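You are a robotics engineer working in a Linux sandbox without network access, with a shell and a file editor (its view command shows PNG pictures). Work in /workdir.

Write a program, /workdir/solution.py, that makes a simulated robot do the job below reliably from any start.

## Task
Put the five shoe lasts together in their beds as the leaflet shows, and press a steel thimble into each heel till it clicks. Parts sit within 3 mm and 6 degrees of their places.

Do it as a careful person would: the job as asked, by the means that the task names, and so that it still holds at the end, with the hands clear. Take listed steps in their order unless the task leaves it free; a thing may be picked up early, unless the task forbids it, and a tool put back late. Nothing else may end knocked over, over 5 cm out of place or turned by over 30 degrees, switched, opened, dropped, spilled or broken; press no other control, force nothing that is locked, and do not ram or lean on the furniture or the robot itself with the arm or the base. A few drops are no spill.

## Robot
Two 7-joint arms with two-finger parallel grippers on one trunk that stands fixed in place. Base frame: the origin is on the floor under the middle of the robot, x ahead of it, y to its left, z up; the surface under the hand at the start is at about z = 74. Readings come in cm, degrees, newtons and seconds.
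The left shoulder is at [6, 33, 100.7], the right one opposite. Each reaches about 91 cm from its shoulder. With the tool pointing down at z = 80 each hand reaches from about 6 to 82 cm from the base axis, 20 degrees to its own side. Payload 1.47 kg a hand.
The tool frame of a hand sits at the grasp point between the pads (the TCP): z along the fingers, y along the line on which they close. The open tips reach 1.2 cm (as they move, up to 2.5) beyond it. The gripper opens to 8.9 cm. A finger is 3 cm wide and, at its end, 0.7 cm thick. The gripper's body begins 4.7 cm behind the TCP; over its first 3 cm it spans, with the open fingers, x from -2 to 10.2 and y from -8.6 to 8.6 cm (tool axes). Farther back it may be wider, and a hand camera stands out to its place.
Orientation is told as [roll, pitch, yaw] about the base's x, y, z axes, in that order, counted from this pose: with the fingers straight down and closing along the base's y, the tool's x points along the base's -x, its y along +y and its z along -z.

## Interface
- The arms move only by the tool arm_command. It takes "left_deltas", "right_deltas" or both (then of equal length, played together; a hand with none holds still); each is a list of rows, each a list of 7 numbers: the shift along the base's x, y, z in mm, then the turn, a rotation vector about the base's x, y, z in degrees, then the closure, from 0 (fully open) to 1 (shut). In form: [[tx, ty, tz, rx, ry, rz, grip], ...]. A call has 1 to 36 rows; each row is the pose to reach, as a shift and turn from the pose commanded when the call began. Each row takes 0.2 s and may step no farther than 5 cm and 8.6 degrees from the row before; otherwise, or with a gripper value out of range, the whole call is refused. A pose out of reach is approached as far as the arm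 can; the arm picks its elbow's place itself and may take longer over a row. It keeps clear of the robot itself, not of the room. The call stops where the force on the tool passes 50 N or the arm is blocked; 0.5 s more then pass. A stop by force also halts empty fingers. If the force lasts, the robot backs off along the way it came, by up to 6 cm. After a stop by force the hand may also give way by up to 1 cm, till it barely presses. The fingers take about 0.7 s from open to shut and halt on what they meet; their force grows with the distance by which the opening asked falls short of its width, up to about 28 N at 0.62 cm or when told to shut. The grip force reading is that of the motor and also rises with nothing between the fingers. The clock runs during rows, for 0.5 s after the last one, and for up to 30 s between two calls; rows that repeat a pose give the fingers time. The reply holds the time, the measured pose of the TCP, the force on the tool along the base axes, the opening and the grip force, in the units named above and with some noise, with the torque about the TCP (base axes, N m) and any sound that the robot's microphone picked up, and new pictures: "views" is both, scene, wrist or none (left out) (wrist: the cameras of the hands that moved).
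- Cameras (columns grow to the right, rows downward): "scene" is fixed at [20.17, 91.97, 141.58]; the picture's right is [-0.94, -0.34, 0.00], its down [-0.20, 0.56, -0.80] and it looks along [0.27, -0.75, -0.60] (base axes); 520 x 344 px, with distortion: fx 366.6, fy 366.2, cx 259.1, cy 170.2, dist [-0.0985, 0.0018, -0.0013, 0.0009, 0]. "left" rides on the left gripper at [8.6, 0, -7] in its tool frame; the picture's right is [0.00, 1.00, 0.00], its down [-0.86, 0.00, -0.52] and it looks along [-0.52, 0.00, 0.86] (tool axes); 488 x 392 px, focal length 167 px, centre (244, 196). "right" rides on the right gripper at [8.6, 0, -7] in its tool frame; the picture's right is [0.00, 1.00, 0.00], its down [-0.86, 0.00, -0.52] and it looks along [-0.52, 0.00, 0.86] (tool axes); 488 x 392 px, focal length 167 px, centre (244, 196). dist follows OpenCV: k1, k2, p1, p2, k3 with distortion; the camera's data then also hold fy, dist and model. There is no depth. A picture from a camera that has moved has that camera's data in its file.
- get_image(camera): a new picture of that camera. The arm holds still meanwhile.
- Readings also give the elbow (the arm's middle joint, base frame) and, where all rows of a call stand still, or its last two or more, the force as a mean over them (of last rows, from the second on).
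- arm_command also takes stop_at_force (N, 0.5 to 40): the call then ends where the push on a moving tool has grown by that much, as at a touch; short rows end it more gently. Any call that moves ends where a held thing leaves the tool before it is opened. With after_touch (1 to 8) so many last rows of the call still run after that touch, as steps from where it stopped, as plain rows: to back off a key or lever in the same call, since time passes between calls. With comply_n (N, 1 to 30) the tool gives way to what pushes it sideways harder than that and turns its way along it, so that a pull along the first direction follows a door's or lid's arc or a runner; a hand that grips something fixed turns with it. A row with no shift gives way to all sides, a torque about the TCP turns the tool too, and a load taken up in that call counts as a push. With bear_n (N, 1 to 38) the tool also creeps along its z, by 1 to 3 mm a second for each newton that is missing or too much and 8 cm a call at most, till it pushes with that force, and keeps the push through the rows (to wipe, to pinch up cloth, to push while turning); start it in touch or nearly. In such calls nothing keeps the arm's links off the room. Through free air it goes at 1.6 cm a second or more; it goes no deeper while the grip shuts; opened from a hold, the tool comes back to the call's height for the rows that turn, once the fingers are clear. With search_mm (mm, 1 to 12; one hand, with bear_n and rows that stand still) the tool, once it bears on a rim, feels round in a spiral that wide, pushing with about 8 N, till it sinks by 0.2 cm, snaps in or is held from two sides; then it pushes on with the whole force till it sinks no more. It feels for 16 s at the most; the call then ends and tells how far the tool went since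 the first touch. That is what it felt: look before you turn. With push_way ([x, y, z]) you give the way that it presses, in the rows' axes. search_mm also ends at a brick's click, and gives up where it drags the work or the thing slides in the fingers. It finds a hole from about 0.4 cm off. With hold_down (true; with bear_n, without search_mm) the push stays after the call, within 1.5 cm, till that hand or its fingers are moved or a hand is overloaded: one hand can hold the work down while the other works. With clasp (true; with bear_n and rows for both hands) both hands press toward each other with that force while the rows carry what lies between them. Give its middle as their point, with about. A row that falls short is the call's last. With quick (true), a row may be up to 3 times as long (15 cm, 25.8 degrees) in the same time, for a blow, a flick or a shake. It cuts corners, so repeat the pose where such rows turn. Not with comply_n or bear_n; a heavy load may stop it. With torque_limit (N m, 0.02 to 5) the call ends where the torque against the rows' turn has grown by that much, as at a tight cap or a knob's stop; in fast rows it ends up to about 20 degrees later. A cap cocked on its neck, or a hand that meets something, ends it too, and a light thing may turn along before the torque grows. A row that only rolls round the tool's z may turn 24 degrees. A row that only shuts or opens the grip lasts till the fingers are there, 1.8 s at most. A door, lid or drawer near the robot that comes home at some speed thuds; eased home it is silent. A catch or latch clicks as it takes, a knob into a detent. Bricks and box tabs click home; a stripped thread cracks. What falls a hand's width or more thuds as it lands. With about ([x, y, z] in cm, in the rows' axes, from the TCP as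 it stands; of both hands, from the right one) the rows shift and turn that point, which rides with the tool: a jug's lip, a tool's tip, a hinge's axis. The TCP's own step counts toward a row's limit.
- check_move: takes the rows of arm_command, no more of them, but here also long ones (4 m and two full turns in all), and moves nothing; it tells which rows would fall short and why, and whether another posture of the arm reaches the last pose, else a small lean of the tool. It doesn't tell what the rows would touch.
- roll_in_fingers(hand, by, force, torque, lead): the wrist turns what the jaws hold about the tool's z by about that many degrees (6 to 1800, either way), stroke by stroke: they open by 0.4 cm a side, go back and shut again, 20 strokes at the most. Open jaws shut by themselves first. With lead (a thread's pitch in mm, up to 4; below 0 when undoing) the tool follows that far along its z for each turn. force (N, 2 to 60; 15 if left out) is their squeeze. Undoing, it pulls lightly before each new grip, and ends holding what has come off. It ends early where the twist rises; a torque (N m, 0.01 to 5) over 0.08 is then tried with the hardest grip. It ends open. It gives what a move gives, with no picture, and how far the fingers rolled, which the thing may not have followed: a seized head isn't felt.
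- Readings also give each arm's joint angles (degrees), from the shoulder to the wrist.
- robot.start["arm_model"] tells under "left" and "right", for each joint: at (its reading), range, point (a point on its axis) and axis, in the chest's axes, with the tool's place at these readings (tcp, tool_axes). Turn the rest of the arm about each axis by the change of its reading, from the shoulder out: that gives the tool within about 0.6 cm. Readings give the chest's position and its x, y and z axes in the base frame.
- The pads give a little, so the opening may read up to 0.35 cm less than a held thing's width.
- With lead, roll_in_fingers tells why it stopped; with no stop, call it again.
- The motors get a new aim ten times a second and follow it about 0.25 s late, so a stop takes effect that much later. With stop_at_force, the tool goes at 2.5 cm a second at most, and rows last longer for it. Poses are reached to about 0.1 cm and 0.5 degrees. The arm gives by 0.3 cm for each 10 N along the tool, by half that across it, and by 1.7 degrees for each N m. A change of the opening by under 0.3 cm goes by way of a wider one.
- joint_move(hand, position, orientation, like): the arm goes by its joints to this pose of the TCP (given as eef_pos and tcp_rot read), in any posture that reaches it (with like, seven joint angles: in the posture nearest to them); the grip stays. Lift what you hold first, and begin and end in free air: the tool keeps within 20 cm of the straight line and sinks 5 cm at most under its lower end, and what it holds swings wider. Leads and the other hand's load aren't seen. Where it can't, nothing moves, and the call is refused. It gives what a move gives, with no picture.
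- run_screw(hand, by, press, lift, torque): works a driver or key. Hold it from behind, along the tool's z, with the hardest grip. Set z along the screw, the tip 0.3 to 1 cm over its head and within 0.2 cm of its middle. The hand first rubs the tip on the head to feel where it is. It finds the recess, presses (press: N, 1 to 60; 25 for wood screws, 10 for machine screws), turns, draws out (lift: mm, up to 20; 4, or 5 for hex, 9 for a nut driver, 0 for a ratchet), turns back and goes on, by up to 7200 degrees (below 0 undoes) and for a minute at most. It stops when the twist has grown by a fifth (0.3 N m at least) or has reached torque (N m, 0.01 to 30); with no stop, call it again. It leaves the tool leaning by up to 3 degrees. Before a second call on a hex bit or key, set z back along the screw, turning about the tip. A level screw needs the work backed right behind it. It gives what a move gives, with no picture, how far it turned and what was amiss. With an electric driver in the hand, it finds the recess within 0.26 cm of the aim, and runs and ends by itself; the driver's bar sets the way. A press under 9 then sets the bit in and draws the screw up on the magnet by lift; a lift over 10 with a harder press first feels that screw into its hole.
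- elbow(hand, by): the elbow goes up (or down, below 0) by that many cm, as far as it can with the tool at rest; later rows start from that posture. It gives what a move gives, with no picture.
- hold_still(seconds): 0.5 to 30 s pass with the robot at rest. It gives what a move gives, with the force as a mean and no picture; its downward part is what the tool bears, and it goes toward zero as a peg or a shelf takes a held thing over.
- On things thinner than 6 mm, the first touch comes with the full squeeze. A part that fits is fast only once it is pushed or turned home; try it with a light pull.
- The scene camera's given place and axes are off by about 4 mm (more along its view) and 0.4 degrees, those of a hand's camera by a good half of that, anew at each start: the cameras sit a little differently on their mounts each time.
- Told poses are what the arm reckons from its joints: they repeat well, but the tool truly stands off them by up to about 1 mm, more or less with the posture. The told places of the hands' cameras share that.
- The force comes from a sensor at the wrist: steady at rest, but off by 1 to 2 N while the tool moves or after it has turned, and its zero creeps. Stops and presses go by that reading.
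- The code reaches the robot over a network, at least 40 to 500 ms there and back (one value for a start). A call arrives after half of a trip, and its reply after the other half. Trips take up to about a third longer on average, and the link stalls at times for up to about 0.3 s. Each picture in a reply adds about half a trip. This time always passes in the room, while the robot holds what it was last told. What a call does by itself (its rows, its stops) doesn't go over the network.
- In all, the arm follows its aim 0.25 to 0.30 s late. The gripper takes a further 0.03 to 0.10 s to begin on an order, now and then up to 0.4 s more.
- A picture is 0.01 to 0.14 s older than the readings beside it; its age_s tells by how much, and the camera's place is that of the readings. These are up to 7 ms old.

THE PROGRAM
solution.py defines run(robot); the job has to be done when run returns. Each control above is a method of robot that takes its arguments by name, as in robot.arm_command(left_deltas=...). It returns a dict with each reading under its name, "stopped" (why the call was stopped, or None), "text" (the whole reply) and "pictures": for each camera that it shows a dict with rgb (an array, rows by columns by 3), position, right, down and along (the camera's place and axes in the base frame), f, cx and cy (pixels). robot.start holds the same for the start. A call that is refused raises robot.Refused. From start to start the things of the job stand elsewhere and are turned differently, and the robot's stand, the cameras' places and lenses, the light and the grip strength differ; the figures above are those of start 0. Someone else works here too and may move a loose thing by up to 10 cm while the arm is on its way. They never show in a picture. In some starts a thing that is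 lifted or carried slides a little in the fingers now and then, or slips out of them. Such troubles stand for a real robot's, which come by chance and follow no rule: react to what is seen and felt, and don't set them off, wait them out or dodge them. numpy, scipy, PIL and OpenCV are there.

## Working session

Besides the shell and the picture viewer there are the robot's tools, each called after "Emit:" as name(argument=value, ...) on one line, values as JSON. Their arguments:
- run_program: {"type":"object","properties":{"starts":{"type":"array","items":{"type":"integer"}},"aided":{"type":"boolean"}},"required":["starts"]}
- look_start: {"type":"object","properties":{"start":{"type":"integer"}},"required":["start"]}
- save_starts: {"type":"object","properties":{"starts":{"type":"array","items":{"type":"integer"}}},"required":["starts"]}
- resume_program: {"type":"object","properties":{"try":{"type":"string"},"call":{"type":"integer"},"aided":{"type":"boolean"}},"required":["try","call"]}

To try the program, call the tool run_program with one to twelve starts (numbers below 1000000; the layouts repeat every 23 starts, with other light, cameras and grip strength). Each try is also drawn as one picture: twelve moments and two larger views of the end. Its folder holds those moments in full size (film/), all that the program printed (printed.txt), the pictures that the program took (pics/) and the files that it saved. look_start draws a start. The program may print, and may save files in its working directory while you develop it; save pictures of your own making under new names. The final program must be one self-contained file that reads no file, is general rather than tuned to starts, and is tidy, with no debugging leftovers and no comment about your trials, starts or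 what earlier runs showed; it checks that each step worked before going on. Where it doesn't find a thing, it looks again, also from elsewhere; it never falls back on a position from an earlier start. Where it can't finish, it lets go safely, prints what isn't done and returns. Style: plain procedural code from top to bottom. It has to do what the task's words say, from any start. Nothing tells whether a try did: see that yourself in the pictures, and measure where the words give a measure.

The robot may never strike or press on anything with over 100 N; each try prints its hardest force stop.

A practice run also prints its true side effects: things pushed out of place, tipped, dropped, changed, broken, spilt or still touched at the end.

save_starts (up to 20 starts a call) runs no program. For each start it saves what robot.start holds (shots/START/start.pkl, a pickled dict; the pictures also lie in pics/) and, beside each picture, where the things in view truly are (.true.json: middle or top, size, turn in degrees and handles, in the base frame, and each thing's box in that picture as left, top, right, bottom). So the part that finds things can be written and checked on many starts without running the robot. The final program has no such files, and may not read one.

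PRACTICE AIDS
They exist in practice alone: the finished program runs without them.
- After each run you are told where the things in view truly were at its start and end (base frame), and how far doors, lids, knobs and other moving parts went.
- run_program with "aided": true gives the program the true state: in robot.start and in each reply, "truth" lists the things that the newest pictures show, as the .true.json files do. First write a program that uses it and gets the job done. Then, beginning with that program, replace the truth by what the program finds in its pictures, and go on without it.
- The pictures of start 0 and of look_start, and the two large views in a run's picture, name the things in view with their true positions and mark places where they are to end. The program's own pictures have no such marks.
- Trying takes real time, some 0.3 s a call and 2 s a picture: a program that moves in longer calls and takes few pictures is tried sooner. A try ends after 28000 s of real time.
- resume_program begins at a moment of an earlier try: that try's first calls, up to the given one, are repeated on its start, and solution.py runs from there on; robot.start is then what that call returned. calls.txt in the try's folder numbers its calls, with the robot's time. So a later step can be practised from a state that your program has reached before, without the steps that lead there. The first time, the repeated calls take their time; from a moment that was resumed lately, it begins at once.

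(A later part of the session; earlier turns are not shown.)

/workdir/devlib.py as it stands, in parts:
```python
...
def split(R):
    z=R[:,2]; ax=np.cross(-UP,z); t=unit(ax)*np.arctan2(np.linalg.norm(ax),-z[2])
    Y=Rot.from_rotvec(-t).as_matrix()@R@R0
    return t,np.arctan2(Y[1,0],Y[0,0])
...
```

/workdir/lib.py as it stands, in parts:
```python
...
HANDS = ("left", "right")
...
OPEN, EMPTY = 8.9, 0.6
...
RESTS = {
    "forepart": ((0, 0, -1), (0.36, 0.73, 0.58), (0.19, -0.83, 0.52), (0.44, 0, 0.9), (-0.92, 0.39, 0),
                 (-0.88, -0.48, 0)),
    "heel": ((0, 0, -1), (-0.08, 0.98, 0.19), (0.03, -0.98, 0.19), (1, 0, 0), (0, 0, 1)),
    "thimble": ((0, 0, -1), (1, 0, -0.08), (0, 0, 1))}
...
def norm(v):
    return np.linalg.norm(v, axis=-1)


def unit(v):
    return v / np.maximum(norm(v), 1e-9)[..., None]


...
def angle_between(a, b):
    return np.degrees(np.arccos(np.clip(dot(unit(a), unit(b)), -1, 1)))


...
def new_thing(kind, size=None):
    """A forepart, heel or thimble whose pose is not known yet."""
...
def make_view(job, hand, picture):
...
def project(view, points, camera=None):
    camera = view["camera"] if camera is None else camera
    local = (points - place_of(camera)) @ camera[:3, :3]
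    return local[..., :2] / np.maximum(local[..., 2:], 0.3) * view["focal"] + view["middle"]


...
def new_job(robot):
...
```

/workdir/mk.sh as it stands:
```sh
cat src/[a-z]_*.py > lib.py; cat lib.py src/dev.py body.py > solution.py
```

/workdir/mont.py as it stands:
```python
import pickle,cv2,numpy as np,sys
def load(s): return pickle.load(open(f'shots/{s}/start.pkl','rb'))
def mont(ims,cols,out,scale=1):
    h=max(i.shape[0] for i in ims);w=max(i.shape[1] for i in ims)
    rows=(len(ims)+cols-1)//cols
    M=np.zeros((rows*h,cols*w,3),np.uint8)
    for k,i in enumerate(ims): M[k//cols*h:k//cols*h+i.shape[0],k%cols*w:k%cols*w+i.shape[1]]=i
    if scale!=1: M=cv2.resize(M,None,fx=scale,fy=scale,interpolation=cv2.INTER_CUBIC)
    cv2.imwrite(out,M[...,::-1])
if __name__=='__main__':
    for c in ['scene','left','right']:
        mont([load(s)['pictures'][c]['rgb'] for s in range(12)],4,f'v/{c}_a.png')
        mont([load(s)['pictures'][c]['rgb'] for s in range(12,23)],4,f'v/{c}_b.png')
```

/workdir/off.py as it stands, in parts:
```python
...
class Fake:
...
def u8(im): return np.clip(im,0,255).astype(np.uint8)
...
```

```bash
cd /workdir && cat off.py show.py; ls runs/025_start16/pics | sed -n '1,4p;1000,1003p'; cat runs/025_start16/pics/$(ls runs/025_start16/pics | grep json | sed -n 500p); grep -n "^thimble" runs/025_start16/printed.txt | awk '$2>0.06' | sed -n '1,60p' | cut -c1-110
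```

```text
"""offline helpers"""
import pickle,numpy as np,cv2,os,time
os.system('sh mk.sh')
from lib import *
from mont import mont
np.set_printoptions(precision=2,suppress=True,linewidth=200)
class Fake:
    def __init__(s,st): s.start=st
def load_run(d):
    s=int(d.split('start')[-1])%23
    job=new_job(Fake(pickle.load(open(f'shots/{s}/start.pkl','rb'))))
    job.update(pickle.load(open(f'runs/{d}/job.pkl','rb')))
    views=[]
    for n,S in enumerate(pickle.load(open(f'runs/{d}/shots.pkl','rb'))):
        job['readings'][S['hand']+'_finger_gap']=S['gap']
        v=make_view(job,S['hand'],S['picture']);v.update(tag=S['tag'],truth=S['truth'],n=n,call=S['call'],name=S.get('name'),pose=S.get('pose'));views.append(v)
    return job,views
def truths(views):
    T={}
    for v in views:
        for t in v['truth'] or []: T[t['name'],tuple(np.round(t['centre']))]=t
    return list(T.values())
def u8(im): return np.clip(im,0,255).astype(np.uint8)
RUNS=['007_start%d'%s for s in (0,3,5,16,21,11)]
def true_pose(thing,t):
    P=turn((t['yaw']+90)*Z);pts=thing['points'];c=(pts.min(0)+pts.max(0))/2
    p=np.array(t['centre'])-apply(P,c);p[2]=t['foot_top_z'][0]
    return shift(p)@P
def draw(v,things,scale=3,im=None):
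    im=cv2.resize(u8(v['image']) if im is None else im,None,fx=scale,fy=scale,interpolation=cv2.INTER_CUBIC)
    for th,pose in things:
        for p in contour(v,th,pose)[1]:
            if abs(p).max()<2000: cv2.circle(im,tuple(np.round((p+.5)*scale-.5).astype(int)),0 if scale<3 else 1,(255,0,255),-1)
    return im
import lib;lib.say=lib.report=lambda *a:None
def state_at(d,n):
    """job as it was (roughly) at shot n, from the reported poses"""
    job,V=load_run(d)
    k=next(v['n'] for v in V if v['tag']!='sweep')
    S=V[2:k]
    job['leaflet']=find_leaflet(job,S)
    for th in job['things']:
        if th['kind']!='thimble': th['pose']=find_part(job,th,S)
    job['clutter']=find_clutter(job,S);find_thimbles(job,S)
    for v in V[k:n+1]:
        for th in job['things']:
            if th['name']==v['name']!='thimble' and v['pose'] is not None:
                th['pose']=v['pose'];th['seated']=bool(in_its_place(job,th,v['pose']))
    return job,V
def topmap(job,marks=(),name='v/a.png'):
    pts=bench_points(job,0.125,TABLE+1.4)
    room=ball_clearance(obstacles(job,None)[1:],pts[:,:,None],0)
    im=np.dstack([u8((room>0)*(130+room*40))]*3).copy()
    for m in marks:
        c=(np.array(m[:2])-pts[0,0,:2])/0.125
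        cv2.circle(im,(int(c[1]),int(c[0])),6,(255,0,0),-1)
    im=im[::-1,::-1].copy();cv2.imwrite(name,im[...,::-1]);print('corner',pts[0,0],pts[-1,-1])
from off import *
import sys
ims=[];cols=int(os.environ.get('C',4));sc=int(os.environ.get('S',2))
for a in sys.argv[1:]:
    if 'start' in a: job,V=load_run(a);continue
    v=V[int(a)];th=[t for t in job['things'] if t['name']==v['name']][:1]
    im=draw(v,[(t,v['pose']) for t in th],sc)
    if not os.environ.get('FULL'): im=im[20*sc:300*sc,124*sc:364*sc].copy()
    cv2.putText(im,'%s %s'%(a,v['tag']),(4,16),0,.55,(255,0,255),2);ims.append(im)
mont(ims,cols,'v/a.png')
000_left.json
000_left.png
000_right.json
000_right.png
2084_left.png
2087_left.json
2087_left.png
2089_left.json
{"position": [29.91, 58.29, 94.94], "right": [-0.8635, -0.5045, 0.0014], "down": [-0.431, 0.7392, 0.5174], "along": [-0.2621, 0.4462, -0.8557], "f": 167.4, "cx": 244.0, "cy": 196.0, "age_s": 0.036}1:thimble 0.68 1.1891904 [0.63 0.55] [ 64.23 -24.74  75.5 ] [0. 0. 1.]
2:thimble 0.67 1.0689828 [0.66 0.49] [36.12  0.53 75.5 ] [0. 0. 1.]
3:thimble 0.54 1.012349 [0.61 0.46] [36.74  8.34 75.5 ] [0. 0. 1.]
4:thimble 0.53 0.9055133 [0.63 0.53] [38.07 11.78 75.5 ] [0. 0. 1.]
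5:thimble 0.27 0.82034457 [0.43 0.56] [46.02 13.55 74.72] [-0.97 -0.21  0.08]
6:thimble 0.1 0.47893858 [0.28 0.29] [49.73 17.51 76.42] [ 0.17 -0.98  0.08]
7:thimble 0.11 0.4787404 [0.32 0.33] [49.58 10.05 76.42] [ 0.03 -1.    0.08]
8:thimble 0.1 0.47225615 [0.37 0.33] [49.53 17.59 76.42] [-0.    1.    0.08]
9:thimble 0.09 0.436716 [0.33 0.38] [ 49.54 -11.51  76.42] [-0.03 -1.    0.08]
280:thimble 0.98 1.4099277 [0.75 0.54] [45.41 16.95 75.5 ] [0. 0. 1.]
283:thimble 0.13 0.59799206 [0.44 0.47] [48.88 -4.02 76.42] [-0.01 -1.    0.08]
339:thimble 0.08 0.778399 [0.32 0.33] [ 49.   -12.32  76.42] [ 0.03 -1.    0.08]
342:thimble 0.07 0.43220705 [0.33 0.34] [ 50.15 -11.55  76.42] [ 0.32 -0.95  0.08]
384:thimble 0.08 0.52136874 [0.27 0.35] [ 68.04 -14.77  76.42] [-0.06 -0.99  0.08]
389:thimble 0.08 0.6450877 [0.28 0.32] [48.81  3.47 76.42] [ 0.01 -1.    0.08]
394:thimble 0.07 0.41292587 [0.24 0.33] [49.28 -4.09 76.42] [-0.11 -0.99  0.08]
398:thimble 0.14 0.6954613 [0.31 0.23] [48.84  2.38 76.42] [0.03 1.   0.08]
399:thimble 0.07 0.6382462 [0.34 0.3 ] [48.69 -4.9  76.42] [-0.02  1.    0.08]
400:thimble 0.09 0.48637417 [0.23 0.26] [48.99  4.95 76.42] [ 0.16 -0.98  0.08]
407:thimble 0.07 0.60223645 [0.34 0.32] [49.14 18.08 76.42] [0.07 0.99 0.08]
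421:thimble 0.19 0.5040504 [0.44 0.44] [ 67.37 -15.9   76.42] [ 0.99 -0.07  0.08]
423:thimble 0.09 0.45139858 [0.46 0.43] [ 68.1  -14.74  76.42] [0.   1.   0.08]
512:thimble 0.09 0.43235192 [0.33 0.32] [50.65  4.3  76.42] [0.89 0.46 0.08]
515:thimble 0.14 0.6740386 [0.26 0.3 ] [49.16  3.79 76.42] [-0.8  -0.6   0.08]
532:thimble 0.09 0.56570923 [0.27 0.25] [51.75  0.98 76.42] [0.74 0.66 0.08]
533:thimble 0.08 0.45034927 [0.33 0.35] [59.75  7.22 76.42] [-0.96  0.28  0.08]
557:thimble 0.07 0.5382693 [0.27 0.34] [ 68.06 -14.74  76.42] [-0.06 -1.    0.08]
562:thimble 0.09 0.6896754 [0.32 0.33] [48.78  3.49 76.42] [-0.06 -1.    0.08]
570:thimble 0.11 0.66436005 [0.34 0.29] [48.77 -4.82 76.42] [0.09 0.99 0.08]
571:thimble 0.11 0.6435522 [0.29 0.23] [48.84  2.5  76.42] [0.1  0.99 0.08]
583:thimble 0.07 0.4766017 [0.3  0.27] [ 50.1  -12.43  76.42] [-0.01  1.    0.08]
595:thimble 0.11 0.44672352 [0.45 0.38] [ 68.15 -14.77  76.42] [0.01 1.   0.08]
614:thimble 0.07 0.47960898 [0.42 0.4 ] [ 68.45 -14.14  76.42] [-0.35  0.93  0.08]
674:thimble 0.33 0.8595963 [0.44 0.52] [53.06 -9.38 76.42] [ 0.38 -0.92  0.08]
690:thimble 0.07 0.5565693 [0.2  0.27] [51.    0.92 76.42] [-0.82 -0.56  0.08]
733:thimble 0.07 0.4205094 [0.27 0.26] [58.26  0.64 76.42] [0.9  0.42 0.08]
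737:thimble 0.08 0.36195007 [0.42 0.4 ] [53.74 -8.83 76.42] [-0.32  0.94  0.08]
743:thimble 0.07 0.43157318 [0.28 0.27] [ 50.16 -12.3   76.42] [0.19 0.98 0.08]
746:thimble 0.07 0.5875885 [0.26 0.18] [ 50.05 -12.11  76.42] [-0.01  1.    0.08]
747:thimble 0.08 0.49021968 [0.24 0.27] [48.93 -9.97 76.42] [ 0.08 -0.99  0.08]
748:thimble 0.07 0.46582848 [0.36 0.34] [51.72 -9.23 76.42] [-0.24  0.97  0.08]
773:thimble 0.14 0.47025865 [0.39 0.4 ] [ 68.07 -14.97  76.42] [-0.04 -1.    0.08]
779:thimble 0.09 0.43888697 [0.31 0.44] [ 68.17 -14.15  76.42] [-0.11 -0.99  0.08]
820:thimble 0.13 0.6533842 [0.27 0.32] [49.23  3.8  76.42] [-0.82 -0.56  0.08]
846:thimble 0.11 0.4683501 [0.41 0.41] [ 68.12 -15.01  76.42] [-0.09 -0.99  0.08]
852:thimble 0.1 0.69764686 [0.31 0.22] [60.09 -7.02 76.42] [0.94 0.33 0.08]
901:thimble 0.07 0.5473796 [0.27 0.16] [ 49.99 -12.1   76.42] [-0.17  0.98  0.08]
903:thimble 0.11 0.46075884 [0.27 0.35] [51.64 -9.51 76.42] [ 0.22 -0.97  0.08]
907:thimble 0.09 0.5970233 [0.3  0.31] [48.88  3.44 76.42] [-0.01 -1.    0.08]
908:thimble 0.09 0.5799422 [0.29 0.3 ] [48.85 10.68 76.42] [ 0.04 -1.    0.08]
912:thimble 0.08 0.44389686 [0.27 0.34] [49.31 -4.08 76.42] [-0.08 -0.99  0.08]
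925:thimble 0.09 0.487456 [0.4  0.41] [68.16 20.64 76.42] [ 0.05 -1.    0.08]
955:thimble 0.07 0.47381014 [0.25 0.28] [49.47  9.92 76.42] [ 0.08 -0.99  0.08]
959:thimble 0.07 0.42187887 [0.29 0.35] [ 50.05 -11.53  76.42] [ 0.33 -0.94  0.08]
961:thimble 0.09 0.3986464 [0.3 0.3] [49.29 12.54 76.42] [ 0.17 -0.98  0.08]
965:thimble 0.09 0.6698421 [0.25 0.31] [48.73  3.66 76.42] [-0.85 -0.52  0.08]
980:thimble 0.07 0.5461662 [0.23 0.25] [51.4   0.65 76.42] [-0.85 -0.52  0.08]
995:thimble 0.13 0.7423119 [0.34 0.33] [48.83  3.67 76.42] [0.07 0.99 0.08]
1002:thimble 0.1 0.67585963 [0.3  0.25] [48.87  2.45 76.42] [0.04 1.   0.08]
1003:thimble 0.09 0.6599932 [0.33 0.3 ] [48.67 -4.85 76.42] [-0.05  1.    0.08]
```

```bash
cd /workdir && cat >> off.py <<'EOF'
import json,glob
def load_pics(d,lo=0,hi=10**9,near=None,dist=14,gap=OPEN):
    s=int(d.split('start')[-1])%23
    job=new_job(Fake(pickle.load(open(f'shots/{s}/start.pkl','rb'))))
    job.update(pickle.load(open(f'runs/{d}/job.pkl','rb')));V=[]
    for f in sorted(glob.glob(f'runs/{d}/pics/*.json'),key=lambda f:int(f.split('/')[-1].split('_')[0])):
        n,hand=f.split('/')[-1][:-5].split('_');n=int(n)
        if not lo<=n<=hi or hand not in HANDS: continue
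        p=json.load(open(f))
        if 'position' not in p: continue
        o,a=np.array(p['position']),np.array(p['along'])
        if near is not None and norm((o+a*(75-o[2])/a[2])[:2]-near)>dist: continue
        p['rgb']=cv2.imread(f[:-5]+'.png')[...,::-1];job['readings'][hand+'_finger_gap']=gap
        v=make_view(job,hand,p);v['n']=n;V.append(v)
    return job,V
EOF
cat > t29.py <<'EOF'
from off import *
job,V=load_pics('025_start16',6200,7000,np.array([45,0.]),13)
print([v['n'] for v in V])
ims=[]
for v in V[:12]:
    c=project(v,np.array([[44.9,.2,74.7]]))[0]
    ims.append(cv2.resize(cv2.getRectSubPix(u8(v['image']),(90,90),tuple(map(float,c))),None,fx=3,fy=3,interpolation=cv2.INTER_CUBIC));cv2.putText(ims[-1],str(v['n']),(4,16),0,.55,(255,0,255),2)
mont(ims,4,'v/a.png')
EOF
python3 t29.py
```

```text
[6222, 6339, 6341, 6348, 6361, 6363, 6365, 6386, 6405, 6407, 6431, 6460, 6578, 6580, 6587]
```

View /workdir/v/a.png

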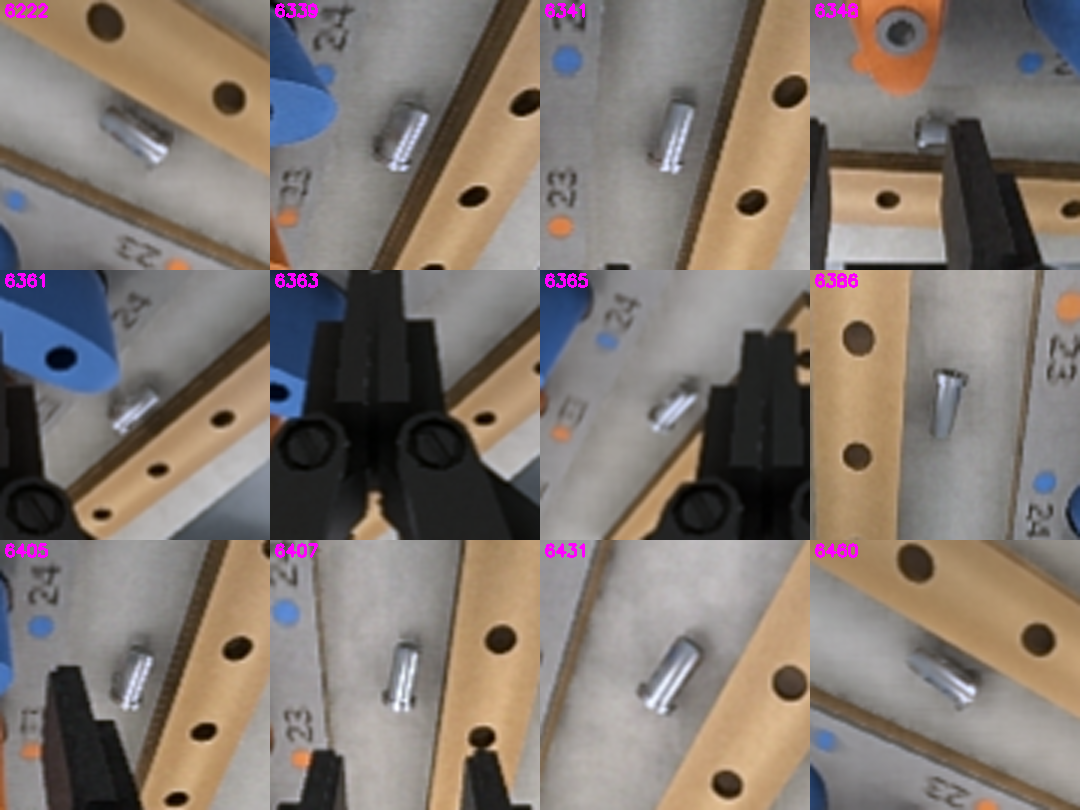

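```bash
cd /workdir && cat > t30.py <<'EOF'
from off import *
from scipy.spatial import ConvexHull
th=new_thing('forepart',2);P=th['points'];c=th['centre']
for kind in('forepart','heel'):
  for size in (0,2,4):
    t=new_thing(kind,size);H=ConvexHull(t['points']);out=[]
    for eq,s in zip(H.equations,H.simplices):
        n=eq[:3];h=-(eq[3]+n@t['centre']);q=t['centre']+h*n
        if (H.equations[:,:3]@q+H.equations[:,3]).max()<1e-6 and not any(n@o[0]>.995 for o in out): out.append((n,round(h,2),round(angle_between(n,-Z))))
    print(kind,size,out)
for s in (1,-1):
  for a in (40,50,55,60,70):
    for x0 in (1.0,1.6,2.2):
        n=np.array([0,s*np.cos(np.radians(a)),-np.sin(np.radians(a))]);Q=P[abs(P[:,0]-x0)<1.5]
        p,q=Q[(Q@n).argmax()],Q[(Q@n).argmin()];d=unit(np.array(RESTS['forepart'][1 if s>0 else 2]));H=(P@d).max()
        print(s,a,x0,p,q,'w %.2f'%((p-q)@n),'mis %.0f'%angle_between((p-q)*(0,1,1),n),'heights %.1f %.1f'%(H-p@d,H-q@d),'slope %.0f'%np.degrees(np.arcsin(n@d)))
EOF
python3 t30.py
```

```text
forepart 0 [(array([0.36, 0.76, 0.55]), np.float64(2.04), 123), (array([ 0.13, -0.89,  0.44]), np.float64(2.18), 116), (array([-0.16, -0.81, -0.57]), np.float64(2.76), 55), (array([-0.82,  0.56,  0.1 ]), np.float64(3.63), 96), (array([ 0.29, -0.75,  0.6 ]), np.float64(2.21), 127), (array([-0.61, -0.  ,  0.79]), np.float64(4.64), 142), (array([-1., -0., -0.]), np.float64(3.7), 90), (array([-0.91,  0.41,  0.  ]), np.float64(3.59), 90), (array([ 0.01,  0.  , -1.  ]), np.float64(1.7), 1), (array([ 0.47, -0.  ,  0.88]), np.float64(2.08), 152)]
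forepart 2 [(array([0.35, 0.75, 0.57]), np.float64(2.13), 125), (array([-0.88, -0.47, -0.  ]), np.float64(3.82), 90), (array([ 0.39, -0.48,  0.79]), np.float64(2.32), 142), (array([ 0.25, -0.77,  0.59]), np.float64(2.29), 126), (array([-0.82, -0.42, -0.39]), np.float64(4.04), 67), (array([-0.09,  0.86, -0.5 ]), np.float64(2.93), 60), (array([ 0.34, -0.62,  0.71]), np.float64(2.31), 135), (array([ 0.19, -0.83,  0.53]), np.float64(2.28), 122), (array([ 0.12, -0.88,  0.46]), np.float64(2.28), 117), (array([-1., -0., -0.]), np.float64(3.98), 90), (array([-0.92,  0.39,  0.  ]), np.float64(3.88), 90), (array([ 0.01,  0.  , -1.  ]), np.float64(1.7), 1), (array([ 0.44, -0.  ,  0.9 ]), np.float64(2.12), 154)]
forepart 4 [(array([0.33, 0.73, 0.6 ]), np.float64(2.22), 127), (array([0.4 , 0.58, 0.71]), np.float64(2.22), 135), (array([-0.9 , -0.44, -0.  ]), np.float64(4.11), 90), (array([ 0.37, -0.47,  0.8 ]), np.float64(2.38), 144), (array([ 0.32, -0.6 ,  0.73]), np.float64(2.38), 137), (array([ 0.18, -0.82,  0.55]), np.float64(2.37), 123), (array([ 0.26, -0.72,  0.64]), np.float64(2.37), 130), (array([ 0.12, -0.87,  0.48]), np.float64(2.38), 119), (array([-1., -0., -0.]), np.float64(4.26), 90), (array([-0.93,  0.36,  0.  ]), np.float64(4.17), 90), (array([ 0.01,  0.  , -1.  ]), np.float64(1.7), 1), (array([ 0.41, -0.  ,  0.91]), np.float64(2.15), 156)]
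heel 0 [(array([ 0.03, -0.98,  0.17]), np.float64(1.84), 100), (array([-0.07,  0.98,  0.18]), np.float64(1.78), 100), (array([0., 0., 1.]), np.float64(2.96), 180), (array([1., 0., 0.]), np.float64(2.81), 90), (array([ 0.,  0., -1.]), np.float64(2.64), 0), (array([-1.,  0., -0.]), np.float64(3.1), 90)]
heel 2 [(array([-0.07,  0.98,  0.18]), np.float64(1.89), 101), (array([ 0.02, -0.98,  0.19]), np.float64(1.94), 101), (array([0., 0., 1.]), np.float64(2.96), 180), (array([1., 0., 0.]), np.float64(3.08), 90), (array([ 0.,  0., -1.]), np.float64(2.64), 0), (array([-1.,  0., -0.]), np.float64(3.39), 90)]
heel 4 [(array([-0.06,  0.98,  0.19]), np.float64(1.99), 101), (array([ 0.02, -0.98,  0.2 ]), np.float64(2.04), 102), (array([0., 0., 1.]), np.float64(2.96), 180), (array([1., 0., 0.]), np.float64(3.35), 90), (array([ 0.,  0., -1.]), np.float64(2.64), 0), (array([-1.,  0., -0.]), np.float64(3.69), 90)]
1 40 1.0 [1.83 2.36 0.12] [ 0.17 -1.02  5.38] w 5.97 mis 17 heights 1.9 1.9 slope 11
1 40 1.6 [2.52 2.44 0.1 ] [ 0.17 -1.02  5.38] w 6.05 mis 17 heights 1.6 1.9 slope 11
1 40 2.2 [3.22 2.5  0.09] [ 1.1  -0.96  4.97] w 5.79 mis 15 heights 1.3 1.8 slope 11
1 50 1.0 [1.83 2.25 0.  ] [ 0.17 -1.02  5.38] w 6.22 mis 9 heights 2.0 1.9 slope 1
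1 50 1.6 [ 2.52  2.33 -0.  ] [ 0.17 -1.02  5.38] w 6.28 mis 8 heights 1.7 1.9 slope 1
1 50 2.2 [3.22 2.5  0.09] [ 1.1  -0.85  5.07] w 5.97 mis 6 heights 1.3 1.6 slope 1
1 55 1.0 [1.83 2.25 0.  ] [ 0.17 -1.02  5.38] w 6.28 mis 4 heights 2.0 1.9 slope -3
1 55 1.6 [ 2.52  2.33 -0.  ] [ 0.17 -1.02  5.38] w 6.33 mis 3 heights 1.7 1.9 slope -3
1 55 2.2 [3.22 2.39 0.  ] [ 1.1  -0.85  5.07] w 6.01 mis 2 heights 1.4 1.6 slope -3
1 60 1.0 [1.83 2.25 0.  ] [ 0.17 -1.02  5.38] w 6.30 mis 1 heights 2.0 1.9 slope -8
1 60 1.6 [ 2.52  2.33 -0.  ] [ 0.17 -1.02  5.38] w 6.34 mis 2 heights 1.7 1.9 slope -8
1 60 2.2 [3.22 2.39 0.  ] [ 1.1  -0.85  5.07] w 6.01 mis 3 heights 1.4 1.6 slope -8
1 70 1.0 [1.83 2.25 0.  ] [ 0.17 -1.02  5.38] w 6.18 mis 11 heights 2.0 1.9 slope -17
1 70 1.6 [ 2.52  2.33 -0.  ] [ 0.17 -1.02  5.38] w 6.21 mis 12 heights 1.7 1.9 slope -17
1 70 2.2 [3.22 2.39 0.  ] [ 1.1  -0.85  5.07] w 5.87 mis 13 heights 1.4 1.6 slope -17
-1 40 1.0 [ 1.83 -1.96  0.12] [0.17 1.39 5.38] w 5.95 mis 18 heights 1.7 2.1 slope 18
-1 40 1.6 [ 2.52 -2.15  0.1 ] [0.17 1.39 5.38] w 6.11 mis 16 heights 1.4 2.1 slope 18
-1 40 2.2 [ 3.22 -2.36  0.09] [1.1  1.39 4.97] w 6.01 mis 12 heights 1.1 2.1 slope 18
-1 50 1.0 [ 1.83 -1.85  0.  ] [0.17 1.39 5.38] w 6.21 mis 9 heights 1.9 2.1 slope 8
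-1 50 1.6 [ 2.52 -2.04 -0.  ] [0.17 1.39 5.38] w 6.33 mis 7 heights 1.6 2.1 slope 8
-1 50 2.2 [ 3.22 -2.36  0.09] [1.1  1.27 5.07] w 6.15 mis 4 heights 1.1 2.0 slope 8
-1 55 1.0 [ 1.83 -1.85  0.  ] [0.17 1.39 5.38] w 6.27 mis 4 heights 1.9 2.1 slope 3
-1 55 1.6 [ 2.52 -2.04 -0.  ] [0.17 1.39 5.38] w 6.38 mis 2 heights 1.6 2.1 slope 3
-1 55 2.2 [ 3.22 -2.25  0.  ] [1.1  1.27 5.07] w 6.17 mis 0 heights 1.3 2.0 slope 3
-1 60 1.0 [ 1.83 -1.85  0.  ] [0.17 1.39 5.38] w 6.28 mis 1 heights 1.9 2.1 slope -2
-1 60 1.6 [ 2.52 -2.04 -0.  ] [0.17 1.39 5.38] w 6.38 mis 3 heights 1.6 2.1 slope -2
-1 60 2.2 [ 3.22 -2.25  0.  ] [1.1  1.27 5.07] w 6.15 mis 5 heights 1.3 2.0 slope -2
-1 70 1.0 [ 1.83 -1.85  0.  ] [0.17 1.39 5.38] w 6.17 mis 11 heights 1.9 2.1 slope -12
-1 70 1.6 [ 2.52 -2.04 -0.  ] [0.17 1.39 5.38] w 6.24 mis 13 heights 1.6 2.1 slope -12
-1 70 2.2 [ 3.22 -2.25  0.  ] [1.1  1.27 5.07] w 5.97 mis 15 heights 1.3 2.0 slope -12
```

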